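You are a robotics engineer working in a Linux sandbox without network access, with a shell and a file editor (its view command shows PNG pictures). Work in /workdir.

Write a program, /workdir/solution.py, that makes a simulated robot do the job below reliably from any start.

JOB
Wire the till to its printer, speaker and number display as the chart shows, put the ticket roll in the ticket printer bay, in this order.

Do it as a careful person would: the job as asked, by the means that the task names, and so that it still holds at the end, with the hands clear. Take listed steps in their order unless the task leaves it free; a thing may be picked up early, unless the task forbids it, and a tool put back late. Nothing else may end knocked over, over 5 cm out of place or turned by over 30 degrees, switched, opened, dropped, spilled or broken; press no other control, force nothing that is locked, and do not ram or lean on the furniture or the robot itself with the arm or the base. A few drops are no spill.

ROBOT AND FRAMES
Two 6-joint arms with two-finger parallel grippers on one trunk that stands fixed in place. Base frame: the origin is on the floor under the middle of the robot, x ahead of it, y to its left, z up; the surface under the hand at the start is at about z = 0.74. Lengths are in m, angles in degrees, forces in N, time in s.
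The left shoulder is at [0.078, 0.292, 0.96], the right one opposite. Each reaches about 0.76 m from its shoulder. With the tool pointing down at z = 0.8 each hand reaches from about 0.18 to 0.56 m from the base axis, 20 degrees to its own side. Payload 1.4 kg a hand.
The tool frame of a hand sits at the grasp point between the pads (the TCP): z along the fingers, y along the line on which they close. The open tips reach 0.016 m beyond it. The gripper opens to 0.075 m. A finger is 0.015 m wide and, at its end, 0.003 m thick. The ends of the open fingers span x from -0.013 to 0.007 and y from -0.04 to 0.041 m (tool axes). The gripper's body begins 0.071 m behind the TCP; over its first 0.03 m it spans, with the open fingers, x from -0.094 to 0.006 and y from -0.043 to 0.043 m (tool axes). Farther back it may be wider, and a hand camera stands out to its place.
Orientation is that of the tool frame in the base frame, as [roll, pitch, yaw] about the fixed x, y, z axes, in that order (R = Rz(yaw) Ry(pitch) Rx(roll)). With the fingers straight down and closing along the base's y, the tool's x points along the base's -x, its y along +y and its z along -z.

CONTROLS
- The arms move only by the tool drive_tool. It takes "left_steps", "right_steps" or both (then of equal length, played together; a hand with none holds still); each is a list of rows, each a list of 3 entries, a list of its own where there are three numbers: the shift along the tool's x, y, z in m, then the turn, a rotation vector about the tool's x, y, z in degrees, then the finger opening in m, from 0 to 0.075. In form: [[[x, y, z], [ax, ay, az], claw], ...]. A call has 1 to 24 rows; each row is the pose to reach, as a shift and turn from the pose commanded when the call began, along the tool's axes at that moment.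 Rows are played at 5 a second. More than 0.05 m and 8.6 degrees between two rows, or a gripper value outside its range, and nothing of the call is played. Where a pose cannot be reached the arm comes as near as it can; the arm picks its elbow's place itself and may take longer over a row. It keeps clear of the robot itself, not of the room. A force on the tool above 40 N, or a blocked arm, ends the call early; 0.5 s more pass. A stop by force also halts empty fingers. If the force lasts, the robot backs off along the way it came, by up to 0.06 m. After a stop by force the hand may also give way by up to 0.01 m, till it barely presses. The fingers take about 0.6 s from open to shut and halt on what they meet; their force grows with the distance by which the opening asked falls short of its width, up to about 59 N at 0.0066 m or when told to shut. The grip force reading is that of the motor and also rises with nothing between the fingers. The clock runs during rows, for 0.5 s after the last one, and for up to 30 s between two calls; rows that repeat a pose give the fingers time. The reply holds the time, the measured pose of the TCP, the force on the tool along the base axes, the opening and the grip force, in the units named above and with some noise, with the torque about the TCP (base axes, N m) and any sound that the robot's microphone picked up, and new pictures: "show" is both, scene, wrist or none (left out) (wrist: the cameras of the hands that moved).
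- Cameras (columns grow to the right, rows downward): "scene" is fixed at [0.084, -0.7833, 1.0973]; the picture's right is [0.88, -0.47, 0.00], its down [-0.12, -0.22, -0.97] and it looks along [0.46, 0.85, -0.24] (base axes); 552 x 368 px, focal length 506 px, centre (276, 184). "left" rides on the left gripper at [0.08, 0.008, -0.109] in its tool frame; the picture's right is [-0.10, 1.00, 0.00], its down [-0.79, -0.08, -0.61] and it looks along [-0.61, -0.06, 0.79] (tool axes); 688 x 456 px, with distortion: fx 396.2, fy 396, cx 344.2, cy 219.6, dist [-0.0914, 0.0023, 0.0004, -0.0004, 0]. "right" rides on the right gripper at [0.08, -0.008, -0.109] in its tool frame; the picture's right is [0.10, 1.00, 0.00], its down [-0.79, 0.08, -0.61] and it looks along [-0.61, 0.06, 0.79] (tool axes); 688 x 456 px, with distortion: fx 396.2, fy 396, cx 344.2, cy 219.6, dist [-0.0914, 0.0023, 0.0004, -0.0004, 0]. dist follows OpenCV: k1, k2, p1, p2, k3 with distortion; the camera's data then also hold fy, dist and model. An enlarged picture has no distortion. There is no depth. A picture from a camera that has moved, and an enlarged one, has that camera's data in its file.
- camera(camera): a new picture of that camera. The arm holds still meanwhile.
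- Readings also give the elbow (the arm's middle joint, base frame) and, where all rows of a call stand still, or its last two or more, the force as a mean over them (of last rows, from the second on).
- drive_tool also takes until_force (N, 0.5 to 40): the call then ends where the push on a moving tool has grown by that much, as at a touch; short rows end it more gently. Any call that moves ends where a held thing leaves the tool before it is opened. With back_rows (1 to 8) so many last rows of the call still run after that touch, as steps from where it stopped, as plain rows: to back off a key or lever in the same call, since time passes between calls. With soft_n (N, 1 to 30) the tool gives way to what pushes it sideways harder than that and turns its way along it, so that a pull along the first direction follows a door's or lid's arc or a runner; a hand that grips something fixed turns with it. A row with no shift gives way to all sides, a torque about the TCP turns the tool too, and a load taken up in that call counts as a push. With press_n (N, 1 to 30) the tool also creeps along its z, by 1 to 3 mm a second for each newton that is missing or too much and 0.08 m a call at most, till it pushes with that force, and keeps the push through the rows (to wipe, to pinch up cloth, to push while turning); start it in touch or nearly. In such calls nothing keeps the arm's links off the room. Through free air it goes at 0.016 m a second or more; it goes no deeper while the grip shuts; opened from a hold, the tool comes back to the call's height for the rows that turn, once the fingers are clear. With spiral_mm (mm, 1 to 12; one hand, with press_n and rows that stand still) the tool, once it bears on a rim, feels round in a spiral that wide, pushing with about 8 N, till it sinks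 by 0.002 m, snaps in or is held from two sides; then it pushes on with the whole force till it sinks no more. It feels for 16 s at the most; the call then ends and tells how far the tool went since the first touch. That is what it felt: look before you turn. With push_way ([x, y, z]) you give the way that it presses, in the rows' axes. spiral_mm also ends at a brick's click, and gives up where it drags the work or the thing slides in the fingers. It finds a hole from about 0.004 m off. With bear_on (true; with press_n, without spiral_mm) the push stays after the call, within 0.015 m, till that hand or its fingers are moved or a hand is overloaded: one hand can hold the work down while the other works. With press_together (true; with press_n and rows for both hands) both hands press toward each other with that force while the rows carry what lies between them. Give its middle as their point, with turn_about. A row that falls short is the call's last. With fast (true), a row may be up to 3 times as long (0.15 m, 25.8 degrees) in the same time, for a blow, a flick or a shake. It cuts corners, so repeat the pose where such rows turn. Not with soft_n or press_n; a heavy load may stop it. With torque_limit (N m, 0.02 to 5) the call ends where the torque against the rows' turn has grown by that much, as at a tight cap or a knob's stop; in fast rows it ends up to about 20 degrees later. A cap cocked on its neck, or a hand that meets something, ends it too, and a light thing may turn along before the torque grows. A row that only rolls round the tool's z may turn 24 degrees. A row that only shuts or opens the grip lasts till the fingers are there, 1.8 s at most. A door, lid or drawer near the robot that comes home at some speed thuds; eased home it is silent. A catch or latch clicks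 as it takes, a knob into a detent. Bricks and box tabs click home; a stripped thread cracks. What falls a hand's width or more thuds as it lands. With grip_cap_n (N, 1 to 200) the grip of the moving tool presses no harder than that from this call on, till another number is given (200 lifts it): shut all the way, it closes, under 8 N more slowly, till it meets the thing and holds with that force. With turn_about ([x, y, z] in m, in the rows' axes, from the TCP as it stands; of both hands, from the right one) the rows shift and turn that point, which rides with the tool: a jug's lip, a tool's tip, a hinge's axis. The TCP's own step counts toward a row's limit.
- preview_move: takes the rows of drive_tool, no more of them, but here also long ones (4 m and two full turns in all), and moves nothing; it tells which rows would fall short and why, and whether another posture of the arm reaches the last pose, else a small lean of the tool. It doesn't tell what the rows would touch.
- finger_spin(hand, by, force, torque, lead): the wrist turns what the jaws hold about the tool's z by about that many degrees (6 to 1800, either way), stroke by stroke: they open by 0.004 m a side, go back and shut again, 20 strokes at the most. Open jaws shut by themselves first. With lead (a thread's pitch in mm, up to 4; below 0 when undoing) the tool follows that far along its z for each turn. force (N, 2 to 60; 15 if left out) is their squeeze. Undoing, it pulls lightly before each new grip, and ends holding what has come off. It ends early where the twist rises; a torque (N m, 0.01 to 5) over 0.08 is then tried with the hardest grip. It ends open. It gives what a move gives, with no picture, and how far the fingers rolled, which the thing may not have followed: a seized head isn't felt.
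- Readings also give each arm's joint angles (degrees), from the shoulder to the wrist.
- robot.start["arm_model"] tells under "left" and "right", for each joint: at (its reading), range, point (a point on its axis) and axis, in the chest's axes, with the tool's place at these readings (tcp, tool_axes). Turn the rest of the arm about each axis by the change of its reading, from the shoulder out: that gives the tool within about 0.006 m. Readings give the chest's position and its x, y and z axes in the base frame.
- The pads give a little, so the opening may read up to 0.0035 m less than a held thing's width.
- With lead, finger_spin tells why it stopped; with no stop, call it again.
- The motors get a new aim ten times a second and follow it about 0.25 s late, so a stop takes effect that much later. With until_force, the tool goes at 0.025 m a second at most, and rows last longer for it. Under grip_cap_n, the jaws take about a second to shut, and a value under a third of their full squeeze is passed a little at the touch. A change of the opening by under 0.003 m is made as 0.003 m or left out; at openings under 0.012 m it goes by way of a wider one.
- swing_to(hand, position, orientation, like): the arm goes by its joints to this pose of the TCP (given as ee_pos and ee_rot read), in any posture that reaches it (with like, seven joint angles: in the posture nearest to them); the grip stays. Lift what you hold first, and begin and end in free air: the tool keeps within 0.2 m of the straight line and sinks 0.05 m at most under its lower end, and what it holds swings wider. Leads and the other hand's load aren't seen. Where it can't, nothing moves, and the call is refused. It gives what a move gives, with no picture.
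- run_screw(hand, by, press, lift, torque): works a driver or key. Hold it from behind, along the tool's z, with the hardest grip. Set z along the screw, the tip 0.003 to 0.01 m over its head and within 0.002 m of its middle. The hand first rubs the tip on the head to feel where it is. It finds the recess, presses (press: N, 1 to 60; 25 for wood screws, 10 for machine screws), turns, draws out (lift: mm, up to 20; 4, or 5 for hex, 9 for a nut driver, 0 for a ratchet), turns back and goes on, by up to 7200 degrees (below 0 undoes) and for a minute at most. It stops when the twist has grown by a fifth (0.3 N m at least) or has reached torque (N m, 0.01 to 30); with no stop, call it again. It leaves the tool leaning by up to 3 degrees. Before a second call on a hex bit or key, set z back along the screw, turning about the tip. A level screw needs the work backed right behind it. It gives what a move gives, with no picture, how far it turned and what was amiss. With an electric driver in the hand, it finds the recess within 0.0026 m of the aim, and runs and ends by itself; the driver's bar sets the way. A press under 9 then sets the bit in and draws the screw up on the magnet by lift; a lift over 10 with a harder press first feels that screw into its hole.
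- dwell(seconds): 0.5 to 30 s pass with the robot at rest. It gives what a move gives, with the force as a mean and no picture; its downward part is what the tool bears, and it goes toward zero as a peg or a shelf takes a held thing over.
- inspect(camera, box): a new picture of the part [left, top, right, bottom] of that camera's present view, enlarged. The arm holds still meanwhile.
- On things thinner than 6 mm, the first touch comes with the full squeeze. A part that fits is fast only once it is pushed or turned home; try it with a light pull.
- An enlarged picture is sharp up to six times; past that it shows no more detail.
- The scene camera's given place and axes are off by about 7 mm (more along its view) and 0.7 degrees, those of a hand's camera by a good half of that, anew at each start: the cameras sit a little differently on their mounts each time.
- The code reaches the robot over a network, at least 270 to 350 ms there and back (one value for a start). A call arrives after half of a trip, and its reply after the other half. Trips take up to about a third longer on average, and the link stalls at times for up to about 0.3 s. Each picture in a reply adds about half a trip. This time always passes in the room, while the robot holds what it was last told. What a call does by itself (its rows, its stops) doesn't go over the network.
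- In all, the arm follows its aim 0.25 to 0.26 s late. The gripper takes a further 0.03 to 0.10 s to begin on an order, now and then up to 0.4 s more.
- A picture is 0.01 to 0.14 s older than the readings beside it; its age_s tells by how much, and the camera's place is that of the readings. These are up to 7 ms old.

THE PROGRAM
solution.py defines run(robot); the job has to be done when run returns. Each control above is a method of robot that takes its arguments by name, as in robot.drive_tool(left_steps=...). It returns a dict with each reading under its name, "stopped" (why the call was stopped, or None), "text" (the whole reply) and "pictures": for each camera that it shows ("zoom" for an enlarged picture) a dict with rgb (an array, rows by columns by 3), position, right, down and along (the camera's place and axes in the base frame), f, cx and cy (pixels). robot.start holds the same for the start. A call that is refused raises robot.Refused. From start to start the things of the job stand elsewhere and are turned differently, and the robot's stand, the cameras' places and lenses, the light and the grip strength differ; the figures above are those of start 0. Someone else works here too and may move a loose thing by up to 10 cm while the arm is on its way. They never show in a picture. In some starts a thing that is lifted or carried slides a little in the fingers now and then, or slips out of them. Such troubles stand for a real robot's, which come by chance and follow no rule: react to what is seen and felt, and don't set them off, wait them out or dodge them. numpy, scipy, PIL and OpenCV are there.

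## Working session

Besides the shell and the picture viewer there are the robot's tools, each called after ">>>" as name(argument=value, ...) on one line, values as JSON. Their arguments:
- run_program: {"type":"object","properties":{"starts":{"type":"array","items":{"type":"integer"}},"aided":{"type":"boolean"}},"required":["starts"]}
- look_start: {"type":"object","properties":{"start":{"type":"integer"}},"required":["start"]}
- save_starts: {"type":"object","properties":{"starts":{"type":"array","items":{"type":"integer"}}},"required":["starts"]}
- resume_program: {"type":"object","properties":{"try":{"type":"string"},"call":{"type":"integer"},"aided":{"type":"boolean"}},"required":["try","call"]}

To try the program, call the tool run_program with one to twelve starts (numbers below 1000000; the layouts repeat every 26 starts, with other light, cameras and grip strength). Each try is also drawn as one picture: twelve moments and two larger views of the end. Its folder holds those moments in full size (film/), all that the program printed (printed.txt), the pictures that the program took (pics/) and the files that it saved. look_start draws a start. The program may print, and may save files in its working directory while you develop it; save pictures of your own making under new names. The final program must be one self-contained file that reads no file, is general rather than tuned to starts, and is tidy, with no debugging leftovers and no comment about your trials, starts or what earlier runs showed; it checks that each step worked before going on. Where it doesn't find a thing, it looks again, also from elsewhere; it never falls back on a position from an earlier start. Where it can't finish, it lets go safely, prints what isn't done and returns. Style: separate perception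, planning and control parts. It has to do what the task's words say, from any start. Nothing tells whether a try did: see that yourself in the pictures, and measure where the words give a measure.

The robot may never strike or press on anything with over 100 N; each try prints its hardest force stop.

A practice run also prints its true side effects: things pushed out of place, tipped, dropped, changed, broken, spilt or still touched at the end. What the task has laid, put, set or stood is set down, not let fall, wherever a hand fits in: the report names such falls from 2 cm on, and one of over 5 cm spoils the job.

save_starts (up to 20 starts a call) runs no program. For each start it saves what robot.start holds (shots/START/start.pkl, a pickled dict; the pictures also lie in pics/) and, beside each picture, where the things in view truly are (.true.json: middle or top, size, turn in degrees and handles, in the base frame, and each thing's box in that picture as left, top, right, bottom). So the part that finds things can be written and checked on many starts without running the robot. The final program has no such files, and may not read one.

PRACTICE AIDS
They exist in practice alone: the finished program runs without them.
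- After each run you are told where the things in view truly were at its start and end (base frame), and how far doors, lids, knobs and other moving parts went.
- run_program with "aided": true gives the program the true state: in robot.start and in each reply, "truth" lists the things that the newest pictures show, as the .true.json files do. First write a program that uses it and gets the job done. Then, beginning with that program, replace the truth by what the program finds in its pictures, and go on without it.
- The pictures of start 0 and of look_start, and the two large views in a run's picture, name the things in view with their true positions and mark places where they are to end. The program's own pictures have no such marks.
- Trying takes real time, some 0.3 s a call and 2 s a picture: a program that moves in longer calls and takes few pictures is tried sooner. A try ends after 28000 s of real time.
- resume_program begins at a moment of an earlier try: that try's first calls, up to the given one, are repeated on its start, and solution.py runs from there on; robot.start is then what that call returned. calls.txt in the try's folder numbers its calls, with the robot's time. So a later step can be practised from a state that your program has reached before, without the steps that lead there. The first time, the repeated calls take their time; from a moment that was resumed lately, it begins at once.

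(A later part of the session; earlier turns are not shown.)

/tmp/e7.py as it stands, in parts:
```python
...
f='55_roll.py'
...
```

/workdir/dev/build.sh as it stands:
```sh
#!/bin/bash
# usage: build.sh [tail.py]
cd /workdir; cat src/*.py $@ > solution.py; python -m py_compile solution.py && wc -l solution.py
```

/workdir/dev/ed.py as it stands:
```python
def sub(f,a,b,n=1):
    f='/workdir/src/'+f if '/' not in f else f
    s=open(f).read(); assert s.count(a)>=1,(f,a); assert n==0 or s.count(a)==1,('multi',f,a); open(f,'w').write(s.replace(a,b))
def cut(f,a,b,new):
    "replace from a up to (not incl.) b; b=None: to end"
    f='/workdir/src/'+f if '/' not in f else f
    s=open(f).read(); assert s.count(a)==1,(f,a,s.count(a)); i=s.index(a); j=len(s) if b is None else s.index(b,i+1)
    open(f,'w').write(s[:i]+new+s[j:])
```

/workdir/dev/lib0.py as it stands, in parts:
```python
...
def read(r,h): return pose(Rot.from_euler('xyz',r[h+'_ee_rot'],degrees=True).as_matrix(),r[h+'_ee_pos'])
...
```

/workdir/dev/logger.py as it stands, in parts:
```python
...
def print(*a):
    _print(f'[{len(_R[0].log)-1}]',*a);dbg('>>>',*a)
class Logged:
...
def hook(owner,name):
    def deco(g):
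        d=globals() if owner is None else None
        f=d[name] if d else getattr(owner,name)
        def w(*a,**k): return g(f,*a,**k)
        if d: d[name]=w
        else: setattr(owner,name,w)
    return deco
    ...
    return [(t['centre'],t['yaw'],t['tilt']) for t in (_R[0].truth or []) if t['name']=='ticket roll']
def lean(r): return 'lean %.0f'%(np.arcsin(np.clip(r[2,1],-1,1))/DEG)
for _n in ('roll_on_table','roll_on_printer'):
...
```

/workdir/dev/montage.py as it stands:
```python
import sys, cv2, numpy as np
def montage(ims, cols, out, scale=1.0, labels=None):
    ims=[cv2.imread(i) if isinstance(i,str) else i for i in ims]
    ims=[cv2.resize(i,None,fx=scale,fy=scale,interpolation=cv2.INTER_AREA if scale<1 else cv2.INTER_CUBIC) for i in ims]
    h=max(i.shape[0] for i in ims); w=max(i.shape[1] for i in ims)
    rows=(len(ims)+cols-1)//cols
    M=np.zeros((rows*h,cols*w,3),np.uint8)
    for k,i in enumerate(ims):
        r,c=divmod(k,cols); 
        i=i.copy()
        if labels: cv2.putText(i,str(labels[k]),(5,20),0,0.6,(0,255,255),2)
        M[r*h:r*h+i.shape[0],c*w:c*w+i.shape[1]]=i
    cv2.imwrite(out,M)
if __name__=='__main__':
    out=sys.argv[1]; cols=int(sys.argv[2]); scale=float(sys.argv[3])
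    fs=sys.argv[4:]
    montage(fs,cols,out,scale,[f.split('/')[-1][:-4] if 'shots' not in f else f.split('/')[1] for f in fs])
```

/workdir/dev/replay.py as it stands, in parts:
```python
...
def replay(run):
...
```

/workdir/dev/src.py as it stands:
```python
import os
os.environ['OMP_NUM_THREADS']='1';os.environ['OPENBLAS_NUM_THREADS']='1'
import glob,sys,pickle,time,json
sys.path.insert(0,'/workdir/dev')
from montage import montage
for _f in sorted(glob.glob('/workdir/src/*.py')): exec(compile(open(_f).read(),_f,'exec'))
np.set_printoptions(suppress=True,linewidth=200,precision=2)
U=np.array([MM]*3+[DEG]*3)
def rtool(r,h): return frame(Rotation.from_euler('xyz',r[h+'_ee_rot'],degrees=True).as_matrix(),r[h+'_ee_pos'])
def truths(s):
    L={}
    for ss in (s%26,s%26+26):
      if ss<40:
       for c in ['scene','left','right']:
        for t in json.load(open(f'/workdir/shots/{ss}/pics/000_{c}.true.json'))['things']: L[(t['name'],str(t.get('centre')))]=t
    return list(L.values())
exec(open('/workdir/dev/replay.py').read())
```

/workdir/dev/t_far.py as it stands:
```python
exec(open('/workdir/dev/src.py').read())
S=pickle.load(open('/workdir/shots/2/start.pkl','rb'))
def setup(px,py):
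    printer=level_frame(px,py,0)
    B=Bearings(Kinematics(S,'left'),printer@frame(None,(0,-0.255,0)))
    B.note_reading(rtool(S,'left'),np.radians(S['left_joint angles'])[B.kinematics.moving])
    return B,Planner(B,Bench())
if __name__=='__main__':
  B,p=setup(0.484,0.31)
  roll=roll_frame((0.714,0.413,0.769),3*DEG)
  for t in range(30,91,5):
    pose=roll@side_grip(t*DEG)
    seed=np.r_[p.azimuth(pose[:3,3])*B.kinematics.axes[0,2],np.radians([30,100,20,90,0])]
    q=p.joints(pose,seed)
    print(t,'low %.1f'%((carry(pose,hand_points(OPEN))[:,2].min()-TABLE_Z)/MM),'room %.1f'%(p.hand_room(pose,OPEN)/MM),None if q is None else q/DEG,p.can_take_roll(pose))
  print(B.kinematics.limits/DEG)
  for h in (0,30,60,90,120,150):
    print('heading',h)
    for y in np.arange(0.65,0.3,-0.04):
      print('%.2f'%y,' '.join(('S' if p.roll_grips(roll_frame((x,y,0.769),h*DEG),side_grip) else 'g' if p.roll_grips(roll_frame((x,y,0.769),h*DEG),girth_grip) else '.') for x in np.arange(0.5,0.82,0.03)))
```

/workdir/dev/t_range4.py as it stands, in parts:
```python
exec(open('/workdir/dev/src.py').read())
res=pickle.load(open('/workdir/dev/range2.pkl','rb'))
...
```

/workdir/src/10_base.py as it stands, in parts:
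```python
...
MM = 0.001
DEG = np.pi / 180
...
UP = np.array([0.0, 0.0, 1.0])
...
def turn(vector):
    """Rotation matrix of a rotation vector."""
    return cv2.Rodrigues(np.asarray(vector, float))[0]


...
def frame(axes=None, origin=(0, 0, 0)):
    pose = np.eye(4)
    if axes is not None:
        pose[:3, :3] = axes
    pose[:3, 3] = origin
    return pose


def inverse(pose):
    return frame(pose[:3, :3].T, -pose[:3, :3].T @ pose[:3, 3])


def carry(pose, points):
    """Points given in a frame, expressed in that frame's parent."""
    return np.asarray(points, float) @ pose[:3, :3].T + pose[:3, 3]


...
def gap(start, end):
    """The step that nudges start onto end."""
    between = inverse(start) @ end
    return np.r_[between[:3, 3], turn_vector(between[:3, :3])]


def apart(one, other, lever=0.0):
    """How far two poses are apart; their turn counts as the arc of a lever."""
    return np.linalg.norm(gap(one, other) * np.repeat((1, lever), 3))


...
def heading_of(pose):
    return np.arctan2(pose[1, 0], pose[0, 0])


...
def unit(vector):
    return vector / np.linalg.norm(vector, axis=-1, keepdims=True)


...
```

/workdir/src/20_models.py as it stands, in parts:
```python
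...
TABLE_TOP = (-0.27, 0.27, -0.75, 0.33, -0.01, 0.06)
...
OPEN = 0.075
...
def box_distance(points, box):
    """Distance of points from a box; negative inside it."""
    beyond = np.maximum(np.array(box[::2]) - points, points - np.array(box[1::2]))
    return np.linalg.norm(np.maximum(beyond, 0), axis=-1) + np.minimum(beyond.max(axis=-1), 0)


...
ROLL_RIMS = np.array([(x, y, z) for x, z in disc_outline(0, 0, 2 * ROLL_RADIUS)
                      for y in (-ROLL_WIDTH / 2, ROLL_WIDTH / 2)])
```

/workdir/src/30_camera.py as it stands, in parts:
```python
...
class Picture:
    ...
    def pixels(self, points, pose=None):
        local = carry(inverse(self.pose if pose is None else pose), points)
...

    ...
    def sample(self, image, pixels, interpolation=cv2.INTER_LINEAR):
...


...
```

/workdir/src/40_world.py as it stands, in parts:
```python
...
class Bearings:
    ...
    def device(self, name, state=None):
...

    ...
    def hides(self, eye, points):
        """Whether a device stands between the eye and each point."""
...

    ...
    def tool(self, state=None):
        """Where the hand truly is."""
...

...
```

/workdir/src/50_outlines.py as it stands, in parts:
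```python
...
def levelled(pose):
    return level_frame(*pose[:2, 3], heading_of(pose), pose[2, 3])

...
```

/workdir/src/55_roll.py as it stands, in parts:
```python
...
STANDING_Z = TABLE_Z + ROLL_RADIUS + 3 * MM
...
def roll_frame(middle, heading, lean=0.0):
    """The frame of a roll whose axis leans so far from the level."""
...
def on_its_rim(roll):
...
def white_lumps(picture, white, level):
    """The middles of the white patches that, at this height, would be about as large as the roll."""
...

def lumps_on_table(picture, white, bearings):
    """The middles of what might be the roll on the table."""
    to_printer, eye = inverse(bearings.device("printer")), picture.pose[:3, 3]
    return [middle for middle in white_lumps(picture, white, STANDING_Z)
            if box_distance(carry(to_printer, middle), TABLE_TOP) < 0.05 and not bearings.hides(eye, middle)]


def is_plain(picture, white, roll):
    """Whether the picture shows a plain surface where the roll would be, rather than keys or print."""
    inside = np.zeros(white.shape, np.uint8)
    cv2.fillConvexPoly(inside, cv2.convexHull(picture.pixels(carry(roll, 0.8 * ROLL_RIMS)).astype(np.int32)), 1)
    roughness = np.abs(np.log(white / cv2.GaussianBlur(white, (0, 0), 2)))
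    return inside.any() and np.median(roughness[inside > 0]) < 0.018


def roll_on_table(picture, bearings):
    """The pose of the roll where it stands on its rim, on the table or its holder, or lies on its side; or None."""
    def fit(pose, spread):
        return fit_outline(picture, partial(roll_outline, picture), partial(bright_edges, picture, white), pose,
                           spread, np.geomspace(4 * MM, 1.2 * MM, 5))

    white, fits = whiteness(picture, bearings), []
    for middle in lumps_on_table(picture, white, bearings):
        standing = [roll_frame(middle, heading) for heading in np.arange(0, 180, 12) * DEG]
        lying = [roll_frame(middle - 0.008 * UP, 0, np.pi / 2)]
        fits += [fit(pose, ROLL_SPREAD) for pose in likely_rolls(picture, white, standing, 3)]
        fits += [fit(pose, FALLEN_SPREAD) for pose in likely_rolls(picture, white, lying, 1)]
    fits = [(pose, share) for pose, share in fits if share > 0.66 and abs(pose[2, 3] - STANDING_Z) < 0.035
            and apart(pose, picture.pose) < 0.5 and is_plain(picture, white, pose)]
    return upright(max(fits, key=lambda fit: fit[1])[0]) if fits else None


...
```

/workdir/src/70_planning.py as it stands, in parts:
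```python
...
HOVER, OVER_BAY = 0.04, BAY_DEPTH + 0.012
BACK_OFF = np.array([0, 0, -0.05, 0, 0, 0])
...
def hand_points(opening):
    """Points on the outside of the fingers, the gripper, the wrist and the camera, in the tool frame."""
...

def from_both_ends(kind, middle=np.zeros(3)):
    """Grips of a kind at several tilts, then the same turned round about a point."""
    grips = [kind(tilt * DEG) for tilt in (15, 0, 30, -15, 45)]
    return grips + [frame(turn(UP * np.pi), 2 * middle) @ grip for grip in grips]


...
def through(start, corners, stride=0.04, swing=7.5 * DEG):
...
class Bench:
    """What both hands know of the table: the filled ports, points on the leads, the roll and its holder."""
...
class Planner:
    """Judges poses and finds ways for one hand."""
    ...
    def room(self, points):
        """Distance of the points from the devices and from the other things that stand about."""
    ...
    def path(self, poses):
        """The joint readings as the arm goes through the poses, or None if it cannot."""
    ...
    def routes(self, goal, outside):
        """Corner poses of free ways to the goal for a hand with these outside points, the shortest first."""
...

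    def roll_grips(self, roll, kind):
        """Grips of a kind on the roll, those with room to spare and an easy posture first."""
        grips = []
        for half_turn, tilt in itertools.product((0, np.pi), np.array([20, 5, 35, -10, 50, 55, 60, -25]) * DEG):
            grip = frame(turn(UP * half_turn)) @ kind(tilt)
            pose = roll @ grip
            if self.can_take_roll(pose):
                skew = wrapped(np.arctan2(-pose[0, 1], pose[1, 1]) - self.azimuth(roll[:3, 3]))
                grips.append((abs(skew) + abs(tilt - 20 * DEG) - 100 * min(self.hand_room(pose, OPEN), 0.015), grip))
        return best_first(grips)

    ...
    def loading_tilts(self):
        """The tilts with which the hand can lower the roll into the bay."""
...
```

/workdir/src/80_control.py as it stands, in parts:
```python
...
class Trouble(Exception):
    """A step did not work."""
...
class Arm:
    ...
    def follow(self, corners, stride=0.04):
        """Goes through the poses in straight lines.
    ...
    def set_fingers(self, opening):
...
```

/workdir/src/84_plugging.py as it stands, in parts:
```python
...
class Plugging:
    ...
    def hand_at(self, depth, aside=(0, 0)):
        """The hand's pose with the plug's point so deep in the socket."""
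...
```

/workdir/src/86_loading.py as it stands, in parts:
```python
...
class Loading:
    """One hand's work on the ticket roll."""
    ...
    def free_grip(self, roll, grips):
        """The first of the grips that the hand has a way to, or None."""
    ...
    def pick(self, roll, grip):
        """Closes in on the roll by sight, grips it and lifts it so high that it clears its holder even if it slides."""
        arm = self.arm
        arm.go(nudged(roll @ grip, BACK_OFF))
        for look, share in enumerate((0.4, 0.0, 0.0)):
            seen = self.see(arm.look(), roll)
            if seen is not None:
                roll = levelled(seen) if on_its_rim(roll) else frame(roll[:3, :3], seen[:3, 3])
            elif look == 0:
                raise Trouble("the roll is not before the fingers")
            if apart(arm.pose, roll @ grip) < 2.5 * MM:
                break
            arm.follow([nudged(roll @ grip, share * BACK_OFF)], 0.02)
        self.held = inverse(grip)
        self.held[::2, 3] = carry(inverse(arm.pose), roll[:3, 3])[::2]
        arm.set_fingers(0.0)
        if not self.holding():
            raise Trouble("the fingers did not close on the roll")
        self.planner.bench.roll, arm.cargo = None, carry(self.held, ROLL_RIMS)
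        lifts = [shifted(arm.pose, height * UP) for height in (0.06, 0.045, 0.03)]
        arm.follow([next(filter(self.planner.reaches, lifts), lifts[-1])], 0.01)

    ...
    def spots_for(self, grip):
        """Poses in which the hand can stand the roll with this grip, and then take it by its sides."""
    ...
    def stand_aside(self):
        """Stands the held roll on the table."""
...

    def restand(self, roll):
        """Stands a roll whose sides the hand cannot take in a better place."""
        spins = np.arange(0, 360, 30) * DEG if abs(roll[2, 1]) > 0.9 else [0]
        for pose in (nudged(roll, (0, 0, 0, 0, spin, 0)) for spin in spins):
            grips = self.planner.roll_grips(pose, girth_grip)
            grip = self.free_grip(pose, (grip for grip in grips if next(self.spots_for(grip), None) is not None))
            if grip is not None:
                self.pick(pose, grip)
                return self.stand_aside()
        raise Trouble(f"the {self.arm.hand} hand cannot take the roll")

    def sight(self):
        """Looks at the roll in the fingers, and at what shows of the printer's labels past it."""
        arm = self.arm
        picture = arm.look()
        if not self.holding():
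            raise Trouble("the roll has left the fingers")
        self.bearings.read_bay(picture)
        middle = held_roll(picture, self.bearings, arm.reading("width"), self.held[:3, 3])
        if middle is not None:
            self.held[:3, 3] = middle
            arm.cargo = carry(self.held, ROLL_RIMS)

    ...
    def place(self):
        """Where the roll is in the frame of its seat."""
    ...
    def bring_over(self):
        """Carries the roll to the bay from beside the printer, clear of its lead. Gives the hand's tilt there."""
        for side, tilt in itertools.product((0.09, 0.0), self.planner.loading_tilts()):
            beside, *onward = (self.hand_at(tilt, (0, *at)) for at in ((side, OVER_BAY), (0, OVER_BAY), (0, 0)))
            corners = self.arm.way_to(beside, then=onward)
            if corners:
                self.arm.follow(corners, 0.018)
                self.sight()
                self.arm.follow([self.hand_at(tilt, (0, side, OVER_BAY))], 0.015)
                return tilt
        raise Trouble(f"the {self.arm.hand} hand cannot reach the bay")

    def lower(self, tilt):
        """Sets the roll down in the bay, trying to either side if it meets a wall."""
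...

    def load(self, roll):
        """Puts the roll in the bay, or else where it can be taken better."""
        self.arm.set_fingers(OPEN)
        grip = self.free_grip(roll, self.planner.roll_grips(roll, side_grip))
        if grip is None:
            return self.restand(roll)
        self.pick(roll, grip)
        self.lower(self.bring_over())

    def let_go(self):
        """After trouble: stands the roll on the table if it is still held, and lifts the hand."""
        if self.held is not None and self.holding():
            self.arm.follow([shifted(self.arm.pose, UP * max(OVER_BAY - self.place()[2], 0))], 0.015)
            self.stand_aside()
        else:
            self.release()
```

```bash
cd /workdir && grep -n "levelled" src/*.py && python - <<'E'
exec(open('dev/ed.py').read())
cut('src/55_roll.py','def is_plain(','def roll_on_table(','')
sub('src/55_roll.py','''    fits = [(pose, share) for pose, share in fits if share > 0.66 and abs(pose[2, 3] - STANDING_Z) < 0.035
            and apart(pose, picture.pose) < 0.5 and is_plain(picture, white, pose)]
''','''    fits = [(pose, share) for pose, share in fits
            if share > 0.66 and abs(pose[2, 3] - STANDING_Z) < 0.035 and apart(pose, picture.pose) < 0.5]
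''')
cut('src/55_roll.py','def lumps_on_table(','def roll_on_table(','''def lumps_on_table(picture, white, bearings):
    """The middles of what might be the roll on the table: white things that bear no keys or print."""
    to_printer, eye = inverse(bearings.device("printer")), picture.pose[:3, 3]
    roughness = np.abs(np.log(white / cv2.GaussianBlur(white, (0, 0), 2)))
    patch = np.mgrid[-14:15:2, -14:15:2, :1].T * MM
    return [middle for middle in white_lumps(picture, white, STANDING_Z)
            if box_distance(carry(to_printer, middle), TABLE_TOP) < 0.05 and not bearings.hides(eye, middle)
            and np.median(picture.sample(roughness, picture.pixels(middle + patch[0]))) < 0.017]


''')
sub('src/86_loading.py','''                roll = levelled(seen) if on_its_rim(roll) else frame(roll[:3, :3], seen[:3, 3])
''','''                swing = heading_of(seen) - heading_of(roll) if on_its_rim(roll) else 0.0
                roll = frame(turn(UP * swing) @ roll[:3, :3], seen[:3, 3])
''')
sub('src/86_loading.py','''        spins = np.arange(0, 360, 30) * DEG if abs(roll[2, 1]) > 0.9 else [0]
        for pose in (nudged(roll, (0, 0, 0, 0, spin, 0)) for spin in spins):
''','''        spins = range(0, 360, 30) if abs(roll[2, 1]) > 0.9 else (0, 12, -12)
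        for pose in (nudged(roll, (0, 0, 0, 0, spin * DEG, 0)) for spin in spins):
''')
sub('src/86_loading.py','itertools.product((0.09, 0.0), self.planner.loading_tilts())','itertools.product((0.13, 0.09, 0.0), self.planner.loading_tilts())')
E
grep -n "def levelled" -A4 src/*.py; sed -n '/def bring_over/,/def lower/p' src/86_loading.py
```

```text
src/50_outlines.py:139:def levelled(pose):
src/50_outlines.py:197:    return levelled(max(fits, key=lambda fit: fit[1])[0]) if fits else None
src/50_outlines.py:233:    return levelled(plug) if share > 0.6 else None
src/55_roll.py:74:    """The same roll, its frame spun so that z is uppermost, and levelled if it stands on its rim."""
src/86_loading.py:33:                roll = levelled(seen) if on_its_rim(roll) else frame(roll[:3, :3], seen[:3, 3])
src/50_outlines.py:139:def levelled(pose):
src/50_outlines.py-140-    return level_frame(*pose[:2, 3], heading_of(pose), pose[2, 3])
src/50_outlines.py-141-
src/50_outlines.py-142-
src/50_outlines.py-143-def lead_mask(picture, lead):
    def bring_over(self):
        """Carries the roll to the bay from beside the printer, clear of its lead. Gives the hand's tilt there."""
        for side, tilt in itertools.product((0.13, 0.09, 0.0), self.planner.loading_tilts()):
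            beside, *onward = (self.hand_at(tilt, (0, *at)) for at in ((side, OVER_BAY), (0, OVER_BAY), (0, 0)))
            corners = self.arm.way_to(beside, then=onward)
            if corners:
                self.arm.follow(corners, 0.018)
                self.sight()
                self.arm.follow([self.hand_at(tilt, (0, side, OVER_BAY))], 0.015)
                return tilt
        raise Trouble(f"the {self.arm.hand} hand cannot reach the bay")

    def lower(self, tilt):
```

```bash
cd /workdir && python - <<'E'
exec(open('dev/ed.py').read())
sub('src/55_roll.py',':1].T * MM',':1].T[0] * MM')
sub('src/55_roll.py','middle + patch[0]','middle + patch')
E
cat > dev/x_drop2.py <<'E'

import random
_D={'left':1}
@hook(Job,'wire')
def _(f,s,lead): return True
@hook(Loading,'line_up')
def _(f,s,tilt,side):
    if _D['left']:
        _D['left']=0;y=random.SystemRandom().uniform(0.02,0.12);a=s.arm
        a.follow([s.hand_at(tilt,(0,y,OVER_BAY))],0.015);a.set_fingers(0.06)
        print('DROP at %.3f'%y)
        raise Trouble('dropped')
    return f(s,tilt,side)
E
dev/build.sh dev/logger.py dev/x_drop2.py
```

```text
2490 solution.py
```

>>> run_program(starts=[0,5,12,13,14,15,16,17,18,19], aided=true)

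```text
start 0: the program ran to its end; ended at 103 s after 64 calls; force stops 0; side effects: none; picture: runs/046_start0/film.png
truly, at the start (base frame, m): blue lead middle [0.355, 0.242, 0.743]; blue plug middle [0.43, 0.139, 0.746], turned -102.0 degrees; blue plug middle [0.465, 0.305, 0.746], turned -102.0 degrees; green lead middle [0.318, -0.036, 0.744]; green plug middle [0.416, -0.01, 0.746], turned -115.0 degrees; green plug middle [0.361, -0.127, 0.746], turned -114.0 degrees; red lead middle [0.335, -0.114, 0.743]; red plug middle [0.448, 0.067, 0.746], turned -86.0 degrees; red plug middle [0.48, -0.275, 0.746], turned -87.0 degrees; ticket roll middle [0.442, 0.464, 0.773], turned -27.0 degrees; roll holder middle [0.442, 0.464, 0.745], turned -27.0 degrees
truly, at the end (base frame, m): blue lead middle [0.355, 0.242, 0.743]; blue plug middle [0.43, 0.139, 0.746], turned -102.0 degrees; blue plug middle [0.465, 0.305, 0.746], turned -102.0 degrees; green lead middle [0.318, -0.036, 0.744]; green plug middle [0.416, -0.01, 0.746], turned -115.0 degrees; green plug middle [0.361, -0.127, 0.746], turned -114.0 degrees; red lead middle [0.335, -0.114, 0.743]; red plug middle [0.448, 0.067, 0.746], turned -86.0 degrees; red plug middle [0.48, -0.275, 0.746], turned -87.0 degrees; ticket roll middle [0.588, 0.309, 0.849], turned -90.0 degrees; ticket printer bay top [0.584, 0.31, 0.82], turned -90.0 degrees; roll holder middle [0.442, 0.464, 0.745], turned -27.0 degrees
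[28] DROP at 0.033
[28] Trying again, as dropped.
[64] The job is done.
[64] real time 151 cpu 17

start 5: the program ran to its end; ended at 83 s after 55 calls; force stops 0; side effects: ticket roll was dropped, not set down; ticket roll was let fall 11 cm into its place; picture: runs/046_start5/film.png
truly, at the start (base frame, m): blue lead middle [0.363, 0.193, 0.743]; blue plug middle [0.484, 0.153, 0.746], turned -66.0 degrees; blue plug middle [0.416, 0.309, 0.746], turned -66.0 degrees; green lead middle [0.363, 0.006, 0.743]; green plug middle [0.458, 0.041, 0.746], turned -110.0 degrees; green plug middle [0.415, -0.081, 0.746], turned -110.0 degrees; red lead middle [0.229, -0.079, 0.731]; red plug middle [0.341, 0.103, 0.746], turned -86.0 degrees; red plug middle [0.366, -0.241, 0.746], turned -86.0 degrees; ticket roll middle [0.437, 0.485, 0.773], turned 52.0 degrees; ticket printer bay top [0.584, 0.36, 0.82], turned -90.0 degrees; roll holder middle [0.437, 0.485, 0.745], turned 52.0 degrees
truly, at the end (base frame, m): blue lead middle [0.363, 0.193, 0.743]; blue plug middle [0.484, 0.153, 0.746], turned -66.0 degrees; blue plug middle [0.416, 0.309, 0.746], turned -66.0 degrees; green lead middle [0.363, 0.006, 0.743]; green plug middle [0.458, 0.041, 0.746], turned -110.0 degrees; green plug middle [0.415, -0.081, 0.746], turned -110.0 degrees; red lead middle [0.229, -0.079, 0.731]; red plug middle [0.341, 0.103, 0.746], turned -86.0 degrees; red plug middle [0.366, -0.241, 0.746], turned -86.0 degrees; ticket roll middle [0.581, 0.473, 0.769], turned 90.0 degrees; ticket printer bay top [0.584, 0.36, 0.82], turned -90.0 degrees; roll holder middle [0.437, 0.484, 0.745], turned 52.0 degrees
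[28] DROP at 0.112
[28] Trying again, as dropped.
[36] Trying again, as the left hand cannot take the roll.
[40] Trying again, as the left hand cannot take the roll.
[44] Trying again, as the left hand cannot take the roll.
[48] Trying again, as the left hand cannot take the roll.
[52] Trying again, as the left hand cannot take the roll.
[55] Not done: putting the roll in the bay.
[55] real time 119 cpu 14

start 12: the program ran to its end; ended at 108 s after 68 calls; force stops 0; side effects: ticket roll was dropped, not set down; ticket roll was let fall 10 cm into its place; picture: runs/046_start12/film.png
truly, at the start (base frame, m): blue lead middle [0.378, 0.068, 0.743]; blue plug middle [0.469, -0.023, 0.746], turned -93.0 degrees; blue plug middle [0.478, 0.147, 0.746], turned -93.0 degrees; green lead middle [0.319, -0.267, 0.743]; green plug middle [0.401, -0.207, 0.746], turned -94.0 degrees; green plug middle [0.392, -0.337, 0.746], turned -94.0 degrees; red lead middle [0.251, -0.271, 0.739]; red plug middle [0.358, -0.084, 0.746], turned -83.0 degrees; red plug middle [0.399, -0.427, 0.746], turned -83.0 degrees; ticket roll middle [0.411, 0.349, 0.773], turned -29.0 degrees; ticket printer bay top [0.584, 0.11, 0.82], turned -90.0 degrees; roll holder middle [0.411, 0.349, 0.745], turned -29.0 degrees
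truly, at the end (base frame, m): blue lead middle [0.378, 0.068, 0.743]; blue plug middle [0.469, -0.023, 0.746], turned -93.0 degrees; blue plug middle [0.478, 0.147, 0.746], turned -93.0 degrees; green lead middle [0.319, -0.267, 0.743]; green plug middle [0.401, -0.207, 0.746], turned -94.0 degrees; green plug middle [0.392, -0.337, 0.746], turned -94.0 degrees; red lead middle [0.251, -0.271, 0.739]; red plug middle [0.358, -0.084, 0.746], turned -83.0 degrees; red plug middle [0.399, -0.427, 0.746], turned -83.0 degrees; ticket roll middle [0.588, 0.194, 0.762], turned -98.0 degrees; ticket printer bay top [0.584, 0.11, 0.82], turned -90.0 degrees; roll holder middle [0.412, 0.348, 0.745], turned -29.0 degrees
[36] DROP at 0.060
[36] Trying again, as dropped.
[50] Trying again, as the left hand cannot take the roll.
[53] Trying again, as the left hand cannot take the roll.
[57] Trying again, as the left hand cannot take the roll.
[61] Trying again, as the left hand cannot take the roll.
[65] Trying again, as the left hand cannot take the roll.
[68] Not done: putting the roll in the bay.
[68] real time 153 cpu 18

start 13: the program ran to its end; ended at 147 s after 90 calls; force stops 0; side effects: none; picture: runs/046_start13/film.png
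truly, at the start (base frame, m): blue lead middle [0.299, 0.053, 0.743]; blue plug middle [0.366, -0.056, 0.746], turned -107.0 degrees; blue plug middle [0.415, 0.107, 0.746], turned -107.0 degrees; green lead middle [0.332, -0.249, 0.743]; green plug middle [0.416, -0.192, 0.746], turned -96.0 degrees; green plug middle [0.403, -0.321, 0.746], turned -96.0 degrees; red lead middle [0.292, -0.321, 0.742]; red plug middle [0.412, -0.143, 0.746], turned -87.0 degrees; red plug middle [0.43, -0.487, 0.746], turned -87.0 degrees; ticket roll middle [0.276, 0.21, 0.773], turned -27.0 degrees; ticket printer bay top [0.534, 0.16, 0.82], turned -90.0 degrees; roll holder middle [0.276, 0.209, 0.745], turned -27.0 degrees; cream till middle [0.628, -0.097, 0.808], turned -87.0 degrees
truly, at the end (base frame, m): blue lead middle [0.299, 0.053, 0.743]; blue plug middle [0.366, -0.056, 0.746], turned -107.0 degrees; blue plug middle [0.415, 0.107, 0.746], turned -107.0 degrees; green lead middle [0.332, -0.249, 0.743]; green plug middle [0.416, -0.192, 0.746], turned -96.0 degrees; green plug middle [0.403, -0.321, 0.746], turned -96.0 degrees; red lead middle [0.292, -0.321, 0.742]; red plug middle [0.412, -0.143, 0.746], turned -87.0 degrees; red plug middle [0.43, -0.487, 0.746], turned -87.0 degrees; ticket roll middle [0.537, 0.16, 0.849], turned -90.0 degrees; ticket printer bay top [0.534, 0.16, 0.82], turned -90.0 degrees; roll holder middle [0.275, 0.21, 0.745], turned -27.0 degrees
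[36] DROP at 0.078
[36] Trying again, as dropped.
[90] The job is done.
[90] real time 208 cpu 19

start 14: the program ran to its end; ended at 103 s after 65 calls; force stops 0; side effects: none; picture: runs/046_start14/film.png
truly, at the start (base frame, m): blue lead middle [0.287, 0.283, 0.743]; blue plug middle [0.371, 0.186, 0.746], turned -97.0 degrees; blue plug middle [0.392, 0.355, 0.746], turned -97.0 degrees; green lead middle [0.298, -0.127, 0.743]; green plug middle [0.323, -0.029, 0.746], turned -54.0 degrees; green plug middle [0.399, -0.135, 0.746], turned -54.0 degrees; red lead middle [0.228, -0.098, 0.742]; red plug middle [0.373, 0.061, 0.746], turned -96.0 degrees; red plug middle [0.339, -0.283, 0.746], turned -96.0 degrees; ticket roll middle [0.468, 0.429, 0.773], turned 59.0 degrees; ticket printer bay top [0.534, 0.31, 0.82], turned -90.0 degrees; roll holder middle [0.469, 0.428, 0.745], turned 59.0 degrees; cream till middle [0.642, 0.065, 0.808], turned -87.0 degrees
truly, at the end (base frame, m): blue lead middle [0.287, 0.283, 0.743]; blue plug middle [0.371, 0.186, 0.746], turned -97.0 degrees; blue plug middle [0.392, 0.355, 0.746], turned -97.0 degrees; green lead middle [0.298, -0.127, 0.743]; green plug middle [0.323, -0.029, 0.746], turned -54.0 degrees; green plug middle [0.399, -0.135, 0.746], turned -54.0 degrees; red lead middle [0.228, -0.098, 0.742]; red plug middle [0.373, 0.061, 0.746], turned -96.0 degrees; red plug middle [0.339, -0.283, 0.746], turned -96.0 degrees; ticket roll middle [0.538, 0.309, 0.849], turned 90.0 degrees; ticket printer bay top [0.534, 0.31, 0.82], turned -90.0 degrees; roll holder middle [0.469, 0.428, 0.745], turned 59.0 degrees
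[30] DROP at 0.051
[30] Trying again, as dropped.
[65] The job is done.
[65] real time 154 cpu 16

start 15: the program ran to its end; ended at 153 s after 94 calls; force stops 0; side effects: none; picture: runs/046_start15/film.png
truly, at the start (base frame, m): blue lead middle [0.273, 0.316, 0.743]; blue plug middle [0.327, 0.2, 0.746], turned -114.0 degrees; blue plug middle [0.395, 0.356, 0.746], turned -114.0 degrees; green lead middle [0.347, 0.084, 0.743]; green plug middle [0.409, 0.165, 0.746], turned -77.0 degrees; green plug middle [0.438, 0.038, 0.746], turned -77.0 degrees; red lead middle [0.286, -0.071, 0.743]; red plug middle [0.398, 0.113, 0.746], turned -84.0 degrees; red plug middle [0.43, -0.231, 0.746], turned -85.0 degrees; ticket roll middle [0.379, 0.65, 0.773], turned -125.0 degrees; ticket printer bay top [0.534, 0.41, 0.82], turned -90.0 degrees
truly, at the end (base frame, m): blue lead middle [0.273, 0.316, 0.743]; blue plug middle [0.327, 0.2, 0.746], turned -114.0 degrees; blue plug middle [0.395, 0.356, 0.746], turned -114.0 degrees; green lead middle [0.347, 0.084, 0.743]; green plug middle [0.409, 0.165, 0.746], turned -77.0 degrees; green plug middle [0.438, 0.038, 0.746], turned -77.0 degrees; red lead middle [0.286, -0.071, 0.743]; red plug middle [0.398, 0.113, 0.746], turned -84.0 degrees; red plug middle [0.43, -0.231, 0.746], turned -85.0 degrees; ticket roll middle [0.539, 0.41, 0.849], turned -90.0 degrees; ticket printer bay top [0.534, 0.41, 0.82], turned -90.0 degrees; roll holder middle [0.379, 0.65, 0.745], turned -125.0 degrees
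[36] DROP at 0.092
[36] Trying again, as dropped.
[94] The job is done.
[94] real time 214 cpu 22

start 16: the program ran to its end; ended at 146 s after 93 calls; force stops 0; side effects: none; picture: runs/046_start16/film.png
truly, at the start (base frame, m): blue lead middle [0.301, -0.029, 0.743]; blue plug middle [0.425, -0.056, 0.746], turned -60.0 degrees; blue plug middle [0.342, 0.092, 0.746], turned -61.0 degrees; green lead middle [0.266, -0.305, 0.743]; green plug middle [0.286, -0.206, 0.746], turned -51.0 degrees; green plug middle [0.368, -0.307, 0.746], turned -51.0 degrees; red lead middle [0.247, -0.235, 0.743]; red plug middle [0.417, -0.104, 0.747], turned -108.0 degrees; red plug middle [0.322, -0.437, 0.746], turned -106.0 degrees; ticket roll middle [0.437, 0.333, 0.773], turned 90.0 degrees; ticket printer bay top [0.534, 0.16, 0.82], turned -90.0 degrees; roll holder middle [0.437, 0.333, 0.745], turned 90.0 degrees; cream till middle [0.655, -0.111, 0.808], turned -93.0 degrees
truly, at the end (base frame, m): blue lead middle [0.301, -0.029, 0.743]; blue plug middle [0.425, -0.056, 0.746], turned -60.0 degrees; blue plug middle [0.342, 0.092, 0.746], turned -61.0 degrees; green lead middle [0.266, -0.305, 0.743]; green plug middle [0.286, -0.206, 0.746], turned -51.0 degrees; green plug middle [0.368, -0.307, 0.746], turned -51.0 degrees; red lead middle [0.247, -0.235, 0.743]; red plug middle [0.417, -0.104, 0.747], turned -108.0 degrees; red plug middle [0.322, -0.437, 0.746], turned -106.0 degrees; ticket roll middle [0.539, 0.16, 0.849], turned -90.0 degrees; ticket printer bay top [0.534, 0.16, 0.82], turned -90.0 degrees; roll holder middle [0.437, 0.333, 0.745], turned 90.0 degrees
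[31] DROP at 0.054
[31] Trying again, as dropped.
[39] Trying again, as the left hand cannot take the roll.
[93] The job is done.
[93] real time 220 cpu 19

start 17: the program ran to its end; ended at 107 s after 71 calls; force stops 0; side effects: none; picture: runs/046_start17/film.png
truly, at the start (base frame, m): blue lead middle [0.329, 0.113, 0.743]; blue plug middle [0.402, 0.008, 0.746], turned -103.0 degrees; blue plug middle [0.441, 0.174, 0.746], turned -103.0 degrees; green lead middle [0.338, -0.308, 0.743]; green plug middle [0.423, -0.253, 0.746], turned -97.0 degrees; green plug middle [0.406, -0.382, 0.746], turned -97.0 degrees; red lead middle [0.232, -0.304, 0.742]; red plug middle [0.302, -0.101, 0.746], turned -72.0 degrees; red plug middle [0.407, -0.43, 0.746], turned -72.0 degrees; ticket roll middle [0.398, 0.278, 0.773], turned -106.0 degrees; ticket printer bay top [0.534, 0.16, 0.82], turned -90.0 degrees; roll holder middle [0.397, 0.278, 0.745], turned -106.0 degrees; cream till middle [0.655, -0.123, 0.808], turned -97.0 degrees
truly, at the end (base frame, m): blue lead middle [0.329, 0.113, 0.743]; blue plug middle [0.402, 0.008, 0.746], turned -103.0 degrees; blue plug middle [0.441, 0.174, 0.746], turned -103.0 degrees; green lead middle [0.338, -0.308, 0.743]; green plug middle [0.423, -0.253, 0.746], turned -97.0 degrees; green plug middle [0.406, -0.382, 0.746], turned -97.0 degrees; red lead middle [0.232, -0.304, 0.742]; red plug middle [0.302, -0.101, 0.746], turned -72.0 degrees; red plug middle [0.407, -0.43, 0.746], turned -72.0 degrees; ticket roll middle [0.538, 0.161, 0.849], turned -90.0 degrees; ticket printer bay top [0.534, 0.16, 0.82], turned -90.0 degrees; roll holder middle [0.397, 0.278, 0.745], turned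 -106.0 degrees
[34] DROP at 0.033
[34] Trying again, as dropped.
[71] The job is done.
[71] real time 161 cpu 19

start 18: the program ran to its end; ended at 81 s after 54 calls; force stops 0; side effects: ticket roll was dropped, not set down; ticket roll was let fall 11 cm into its place; picture: runs/046_start18/film.png
truly, at the start (base frame, m): blue lead middle [0.324, 0.074, 0.743]; blue plug middle [0.418, -0.013, 0.746], turned -91.0 degrees; blue plug middle [0.422, 0.157, 0.746], turned -91.0 degrees; green lead middle [0.297, -0.176, 0.743]; green plug middle [0.366, -0.102, 0.746], turned -82.0 degrees; green plug middle [0.383, -0.231, 0.746], turned -82.0 degrees; red lead middle [0.304, -0.236, 0.742]; red plug middle [0.42, -0.055, 0.746], turned -86.0 degrees; red plug middle [0.444, -0.399, 0.746], turned -86.0 degrees; ticket roll middle [0.533, 0.474, 0.773], turned 26.0 degrees; ticket printer bay top [0.584, 0.21, 0.82], turned -90.0 degrees
truly, at the end (base frame, m): blue lead middle [0.324, 0.074, 0.743]; blue plug middle [0.418, -0.013, 0.746], turned -91.0 degrees; blue plug middle [0.422, 0.157, 0.746], turned -91.0 degrees; green lead middle [0.297, -0.176, 0.743]; green plug middle [0.366, -0.102, 0.746], turned -82.0 degrees; green plug middle [0.383, -0.231, 0.746], turned -82.0 degrees; red lead middle [0.304, -0.236, 0.742]; red plug middle [0.42, -0.055, 0.746], turned -86.0 degrees; red plug middle [0.444, -0.399, 0.746], turned -86.0 degrees; ticket roll middle [0.583, 0.319, 0.762], turned -11.0 degrees; ticket printer bay top [0.584, 0.21, 0.82], turned -90.0 degrees; roll holder middle [0.533, 0.473, 0.745], turned 26.0 degrees
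[31] DROP at 0.075
[31] Trying again, as dropped.
[39] Trying again, as the left hand cannot take the roll.
[43] Trying again, as the left hand cannot take the roll.
[43] Going on, though the left arm cannot reach.
[46] Trying again, as the left hand cannot take the roll.
[46] Going on, though the left arm cannot reach.
[49] Trying again, as the left hand cannot take the roll.
[49] Going on, though the left arm cannot reach.
[52] Trying again, as the left hand cannot take the roll.
[52] Going on, though the left arm cannot reach.
[54] Not done: putting the roll in the bay.
[54] real time 110 cpu 13

start 19: the program ran to its end; ended at 80 s after 56 calls; force stops 0; side effects: ticket roll was dropped, not set down; ticket roll was let fall 10 cm into its place; picture: runs/046_start19/film.png
truly, at the start (base frame, m): blue lead middle [0.36, 0.221, 0.743]; blue plug middle [0.397, 0.099, 0.746], turned -122.0 degrees; blue plug middle [0.486, 0.243, 0.746], turned -122.0 degrees; green lead middle [0.314, -0.049, 0.743]; green plug middle [0.396, 0.01, 0.746], turned -94.0 degrees; green plug middle [0.386, -0.12, 0.746], turned -94.0 degrees; red lead middle [0.256, -0.131, 0.74]; red plug middle [0.378, 0.046, 0.746], turned -88.0 degrees; red plug middle [0.391, -0.299, 0.746], turned -88.0 degrees; ticket roll middle [0.38, 0.4, 0.773], turned 80.0 degrees; ticket printer bay top [0.584, 0.31, 0.82], turned -90.0 degrees; roll holder middle [0.381, 0.4, 0.745], turned 80.0 degrees
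truly, at the end (base frame, m): blue lead middle [0.36, 0.221, 0.743]; blue plug middle [0.397, 0.099, 0.746], turned -122.0 degrees; blue plug middle [0.486, 0.243, 0.746], turned -122.0 degrees; green lead middle [0.314, -0.049, 0.743]; green plug middle [0.396, 0.01, 0.746], turned -94.0 degrees; green plug middle [0.386, -0.12, 0.746], turned -94.0 degrees; red lead middle [0.256, -0.131, 0.74]; red plug middle [0.378, 0.046, 0.746], turned -88.0 degrees; red plug middle [0.391, -0.299, 0.746], turned -88.0 degrees; ticket roll middle [0.581, 0.404, 0.769], turned 90.0 degrees; ticket printer bay top [0.584, 0.31, 0.82], turned -90.0 degrees; roll holder middle [0.38, 0.4, 0.745], turned 80.0 degrees
[28] DROP at 0.092
[28] Trying again, as dropped.
[33] Trying again, as the left hand cannot take the roll.
[38] Trying again, as the left hand cannot take the roll.
[38] Going on, though the left arm cannot reach.
[43] Trying again, as the left hand cannot take the roll.
[48] Trying again, as the left hand cannot take the roll.
[48] Going on, though the left arm cannot reach.
[53] Trying again, as the left hand cannot take the roll.
[56] Not done: putting the roll in the bay.
[56] real time 115 cpu 13
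```

```bash
cd /workdir && for f in $(grep -l "left the tool" runs/0[0-4][0-9]_*/printed.txt); do d=$(dirname $f); echo "== $d: $(grep -h 'left the tool' $f | cut -c1-90)"; [ -f $d/debug.txt ] && grep -B4 -A8 "! .*left the tool" $d/debug.txt | grep -E "PICK|roll at|roll_on_[a-z]* \(|held roll" | cut -c1-130; done
```

```text
== runs/020_start1: [186] Trying again, as the left arm did not get there: stopped in row 7 (left hand): the h
[192] ROLL PICK (475,364,770.9,h66) side tilt 20
== runs/023_start5: [52] Trying again, as the left arm did not get there: stopped in row 5 (left hand): the he
[57]   roll_on_printer ('(542,349,863.9,h-106)', 'lean 90', array([-30. ,   0.2,  14.9])) [36. 31. 92. 92. 92. 92. 92. 92. 92. 92.
[58] ROLL PICK (542,349,863.9,h-106) lean 90 girth tilt 10
== runs/025_start20: [367] Trying again, as the left arm did not get there: stopped in row 6 (left hand): the h
[372]   roll_on_table ('(467,416,768.2,h43)', 'lean 0', array([-83.3, 158.7, -80.8])) [89. 89. 31. 25.] [([0.456, 0.416, 0.769], 1
[373] ROLL PICK (467,416,768.2,h43) lean 0 side tilt 20
== runs/025_start21: [333] Trying again, as the left arm did not get there: stopped in row 18 (left hand): the 
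== runs/030_start70: [309] Trying again, as the left arm did not get there: stopped in row 6 (left hand): the h
[317]   roll_on_table ('(555,399,767.6,h135)', 'lean 0', array([-28.4, 201. , -81.4])) [100. 100.  28.] [([0.558, 0.41, 0.769], 47
[318] ROLL PICK (555,399,767.6,h135) lean 0 side tilt 20
== runs/030_start75: [342] Trying again, as the left arm did not get there: stopped in row 11 (left hand): the 
[350]   roll_on_table ('(465,278,768.4,h13)', 'lean 0', array([-107.4,  164.6,  -80.6])) [100. 100. 100.] [([0.477, 0.275, 0.769],
[351] ROLL PICK (465,278,768.4,h13) lean 0 side tilt 20
== runs/031_start78: [316] Trying again, as the left arm did not get there: stopped in row 5 (left hand): the h
[337] Trying again, as the left arm did not get there: stopped in row 8 (left hand): the h
[324]   roll_on_table ('(464,450,773.4,h51)', 'lean 0', array([-111.6,  140.5,  -75.6])) [43. 77. 77. 25.] [([0.475, 0.45, 0.771],
[325] ROLL PICK (464,450,773.4,h51) lean 0 side tilt 20
[342]   roll_on_table ('(550,410,770.7,h22)', 'lean 0', array([-25.6, 101.1, -78.3])) [66. 51. 22. 22.] [([0.561, 0.409, 0.769], -
[343] ROLL PICK (550,410,770.7,h22) lean 0 girth tilt 35
== runs/032_start62: [285] Going on, though the right arm did not get there: stopped in row 2 (right hand): the
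== runs/036_start105: [332] Trying again, as the left arm did not get there: stopped in row 5 (left hand): the h
[340]   roll_on_table ('(510,436,774.1,h108)', 'lean 0', array([-84.5, 233. , -74.9])) [92. 44. 42. 25.] [([0.504, 0.443, 0.773], 
[341] ROLL PICK (510,436,774.1,h108) lean 0 side tilt 20
== runs/037_start119: [356] Trying again, as the left arm did not get there: stopped in row 6 (left hand): the h
[364]   roll_on_table ('(423,604,770.9,h155)', 'lean 0', array([-106.3,  198.3,  -78.1])) [80. 80. 81.] [([0.431, 0.608, 0.769], -
[365] ROLL PICK (423,604,770.9,h155) lean 0 side tilt 20
== runs/042_start1028: Trying again, as the left arm did not get there: stopped in row 6 (left hand): the held th
```

```bash
cd /workdir && python - <<'E'
exec(open('dev/ed.py').read())
sub('src/86_loading.py','''                swing = heading_of(seen) - heading_of(roll) if on_its_rim(roll) else 0.0
                roll = frame(turn(UP * swing) @ roll[:3, :3], seen[:3, 3])
''','''                roll = levelled(seen) if on_its_rim(roll) else frame(roll[:3, :3], seen[:3, 3])
''')
sub('src/86_loading.py','self.held = inverse(grip)\n','self.held = inverse(squared(grip))\n')
cut('src/86_loading.py','    def restand(','    def sight(','''    def restand(self, roll, lean):
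        """Takes the roll by its girth and stands it in a better place. Tells whether there was a way to."""
        for spin in range(0, 360, 30) if abs(roll[2, 1]) > 0.9 else [0]:
            pose = nudged(roll, (0, 0, 0, 0, spin * DEG, 0))
            grips = self.planner.roll_grips(pose, girth_grip, lean)
            grip = self.free_grip(pose, (g for g in grips if next(self.spots_for(squared(g)), None) is not None))
            if grip is not None:
                self.pick(pose, grip)
                self.stand_aside()
                return True
        return False

''')
cut('src/86_loading.py','    def load(','    def let_go(','''    def load(self, roll):
        """Puts the roll in the bay, or else where it can be taken better. In a tight place the hand leans aside."""
        self.arm.set_fingers(OPEN)
        for lean in np.array([0, 12, -12, 22, -22]) * DEG:
            grip = self.free_grip(roll, self.planner.roll_grips(roll, side_grip, lean))
            if grip is not None:
                self.pick(roll, grip)
                return self.lower(self.bring_over())
            if self.restand(roll, lean):
                return None
        raise Trouble(f"the {self.arm.hand} hand cannot take the roll")

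''')
sub('src/70_planning.py','''def from_both_ends(''','''def squared(grip):
    """A grip on the roll as it is once the pads have turned the roll to lie flat between them."""
    closing = grip[:3, 1]
    square = unit(closing * ((0, 1, 0) if abs(closing[1]) > 0.7 else (1, 0, 1)))
    return frame(turn(np.cross(closing, square))) @ grip


def from_both_ends(''')
sub('src/70_planning.py','''    def roll_grips(self, roll, kind):
        """Grips of a kind on the roll, those with room to spare and an easy posture first."""
''','''    def roll_grips(self, roll, kind, lean=0.0):
        """Grips of a kind on the roll, leaning to one finger's side; those with room and an easy posture first."""
''')
sub('src/70_planning.py','''            grip = frame(turn(UP * half_turn)) @ kind(tilt)
''','''            grip = frame(turn(UP * half_turn)) @ kind(tilt)
            grip = frame(turn(lean * np.cross(roll[2, :3], grip[:3, 1]))) @ grip
''')
E
cat > dev/t_far2.py <<'E'
exec(open('/workdir/dev/t_far.py').read().split("if __name__")[0])
for px,py in ((0.534,0.31),):
  B,p=setup(px,py)
  def code(roll):
    if p.room(carry(roll,ROLL_RIMS))<0: return ' '
    for k,lean in enumerate((0,12,-12,22,-22)):
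      if p.roll_grips(roll,side_grip,lean*DEG): return 'SAABB'[k]
      for spin in (range(0,360,30) if abs(roll[2,1])>.9 else [0]):
        if p.roll_grips(nudged(roll,(0,0,0,0,spin*DEG,0)),girth_grip,lean*DEG): return 'gaabb'[k]
    return '.'
  print(px,py,'   headings 0, 20, -20, 50, lying')
  for y in np.arange(0.13,0.075,-0.01):
    print('%.2f'%y,'   '.join(''.join(code(roll_frame((px+x,py+y,0.769),h*DEG) if h<999 else roll_frame((px+x,py+y,0.762),0,np.pi/2)) for x in np.arange(-0.03,0.2,0.04)) for h in (0,20,-20,50,999)))
E
time python dev/t_far2.py
```

```text
0.534 0.31    headings 0, 20, -20, 50, lying
0.13 SSSSSS   SSAAAA   SSSSSS   SSSgga   ggga..
0.12 SSSAAA   SSAAB.   SSSSSS   SSggga   ggga..
0.11 SSAAAB   SgaaBB   SSSSSS   SSggg.   ggga..
0.10 SgaaB.   Sgaa..   SSAAAS   Sgggg.   ggga..
0.09 Sgaa..   Sgaa..   SSaBBB   ggaaa.   gggaa.
0.08 Sgaa..   Sg   .   S   ..   g   ..   g   ..
real	0m38.557s
user	0m36.634s
sys	0m0.201s
```

```bash
cd /workdir && cat > dev/t_far3.py <<'E'
exec(open('/workdir/dev/src.py').read())
class FakeArm:
    def __init__(s,b,p): s.bearings,s.planner,s.hand=b,p,'left'
for run,call in (('046_start5',36),('046_start12',50),('046_start18',39),('046_start19',33),('045_start0',35),('045_start5',33)):
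    for i,r,c,h,P,B,seen in replay(run):
        if i>call: break
        if c=='left' and i>call-5:
            q=roll_on_table(P,B['left'])
            if q is not None: roll=q;b=__import__('copy').deepcopy(B['left']);PP=P
    bench=Bench(roll=roll,holder=roll_frame((0.4,0.5,0.773),0));p=Planner(b,bench);w=Loading(FakeArm(b,p))
    print(run,gap(b.device('printer'),roll)[:3]/MM,'lean %.0f'%(np.arcsin(roll[2,1])/DEG),'head %.0f'%(heading_of(roll)/DEG))
    for lean in (0,12,-12,22,-22):
        def routed(pose,g):
            cs=list(itertools.islice(p.routes(nudged(pose@g,BACK_OFF),hand_points(OPEN)),3))
            return any(p.path(through(b.tool(),[*c,pose@g])) for c in cs)
        S=p.roll_grips(roll,side_grip,lean*DEG);out=['side %d/%d'%(sum(routed(roll,g) for g in S),len(S))]
        for spin in (range(0,360,30) if abs(roll[2,1])>.9 else [0]):
            pose=nudged(roll,(0,0,0,0,spin*DEG,0));G=p.roll_grips(pose,girth_grip,lean*DEG)
            if G: out.append('girth@%d %d, routed %d, spots %d'%(spin,len(G),sum(routed(pose,g) for g in G),sum(next(w.spots_for(squared(g)),None) is not None for g in G)))
        print('  ',lean,out)
E
time python dev/t_far3.py
```

```text
046_start5 [ 45.19 112.69  29.25] lean 0 head -1
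   0 ['side 0/0']
   12 ['side 5/5']
   -12 ['side 0/0']
   22 ['side 0/0']
   -22 ['side 0/0']
046_start12 [49.3  82.41 22.88] lean 90 head 32
   0 ['side 0/0']
   12 ['side 0/0']
   -12 ['side 0/0']
   22 ['side 0/0']
   -22 ['side 0/0']
046_start18 [ 46.5  108.75  22.57] lean 89 head 98
   0 ['side 0/0', 'girth@90 2, routed 2, spots 1']
   12 ['side 0/0']
   -12 ['side 0/0']
   22 ['side 0/0']
   -22 ['side 0/0']
046_start19 [46.35 95.79 31.93] lean 0 head 1
   0 ['side 0/0']
   12 ['side 0/0']
   -12 ['side 0/0']
   22 ['side 0/0']
   -22 ['side 0/0']
045_start0 [47.74 89.99 30.3 ] lean 0 head 0
   0 ['side 0/0']
   12 ['side 0/0']
   -12 ['side 0/0']
   22 ['side 0/0']
   -22 ['side 0/0']
045_start5 [40.14 91.86 29.21] lean 0 head -5
   0 ['side 0/0']
   12 ['side 0/0']
   -12 ['side 0/0']
   22 ['side 0/0']
   -22 ['side 0/0']
real	0m41.027s
user	0m39.352s
sys	0m0.425s
```

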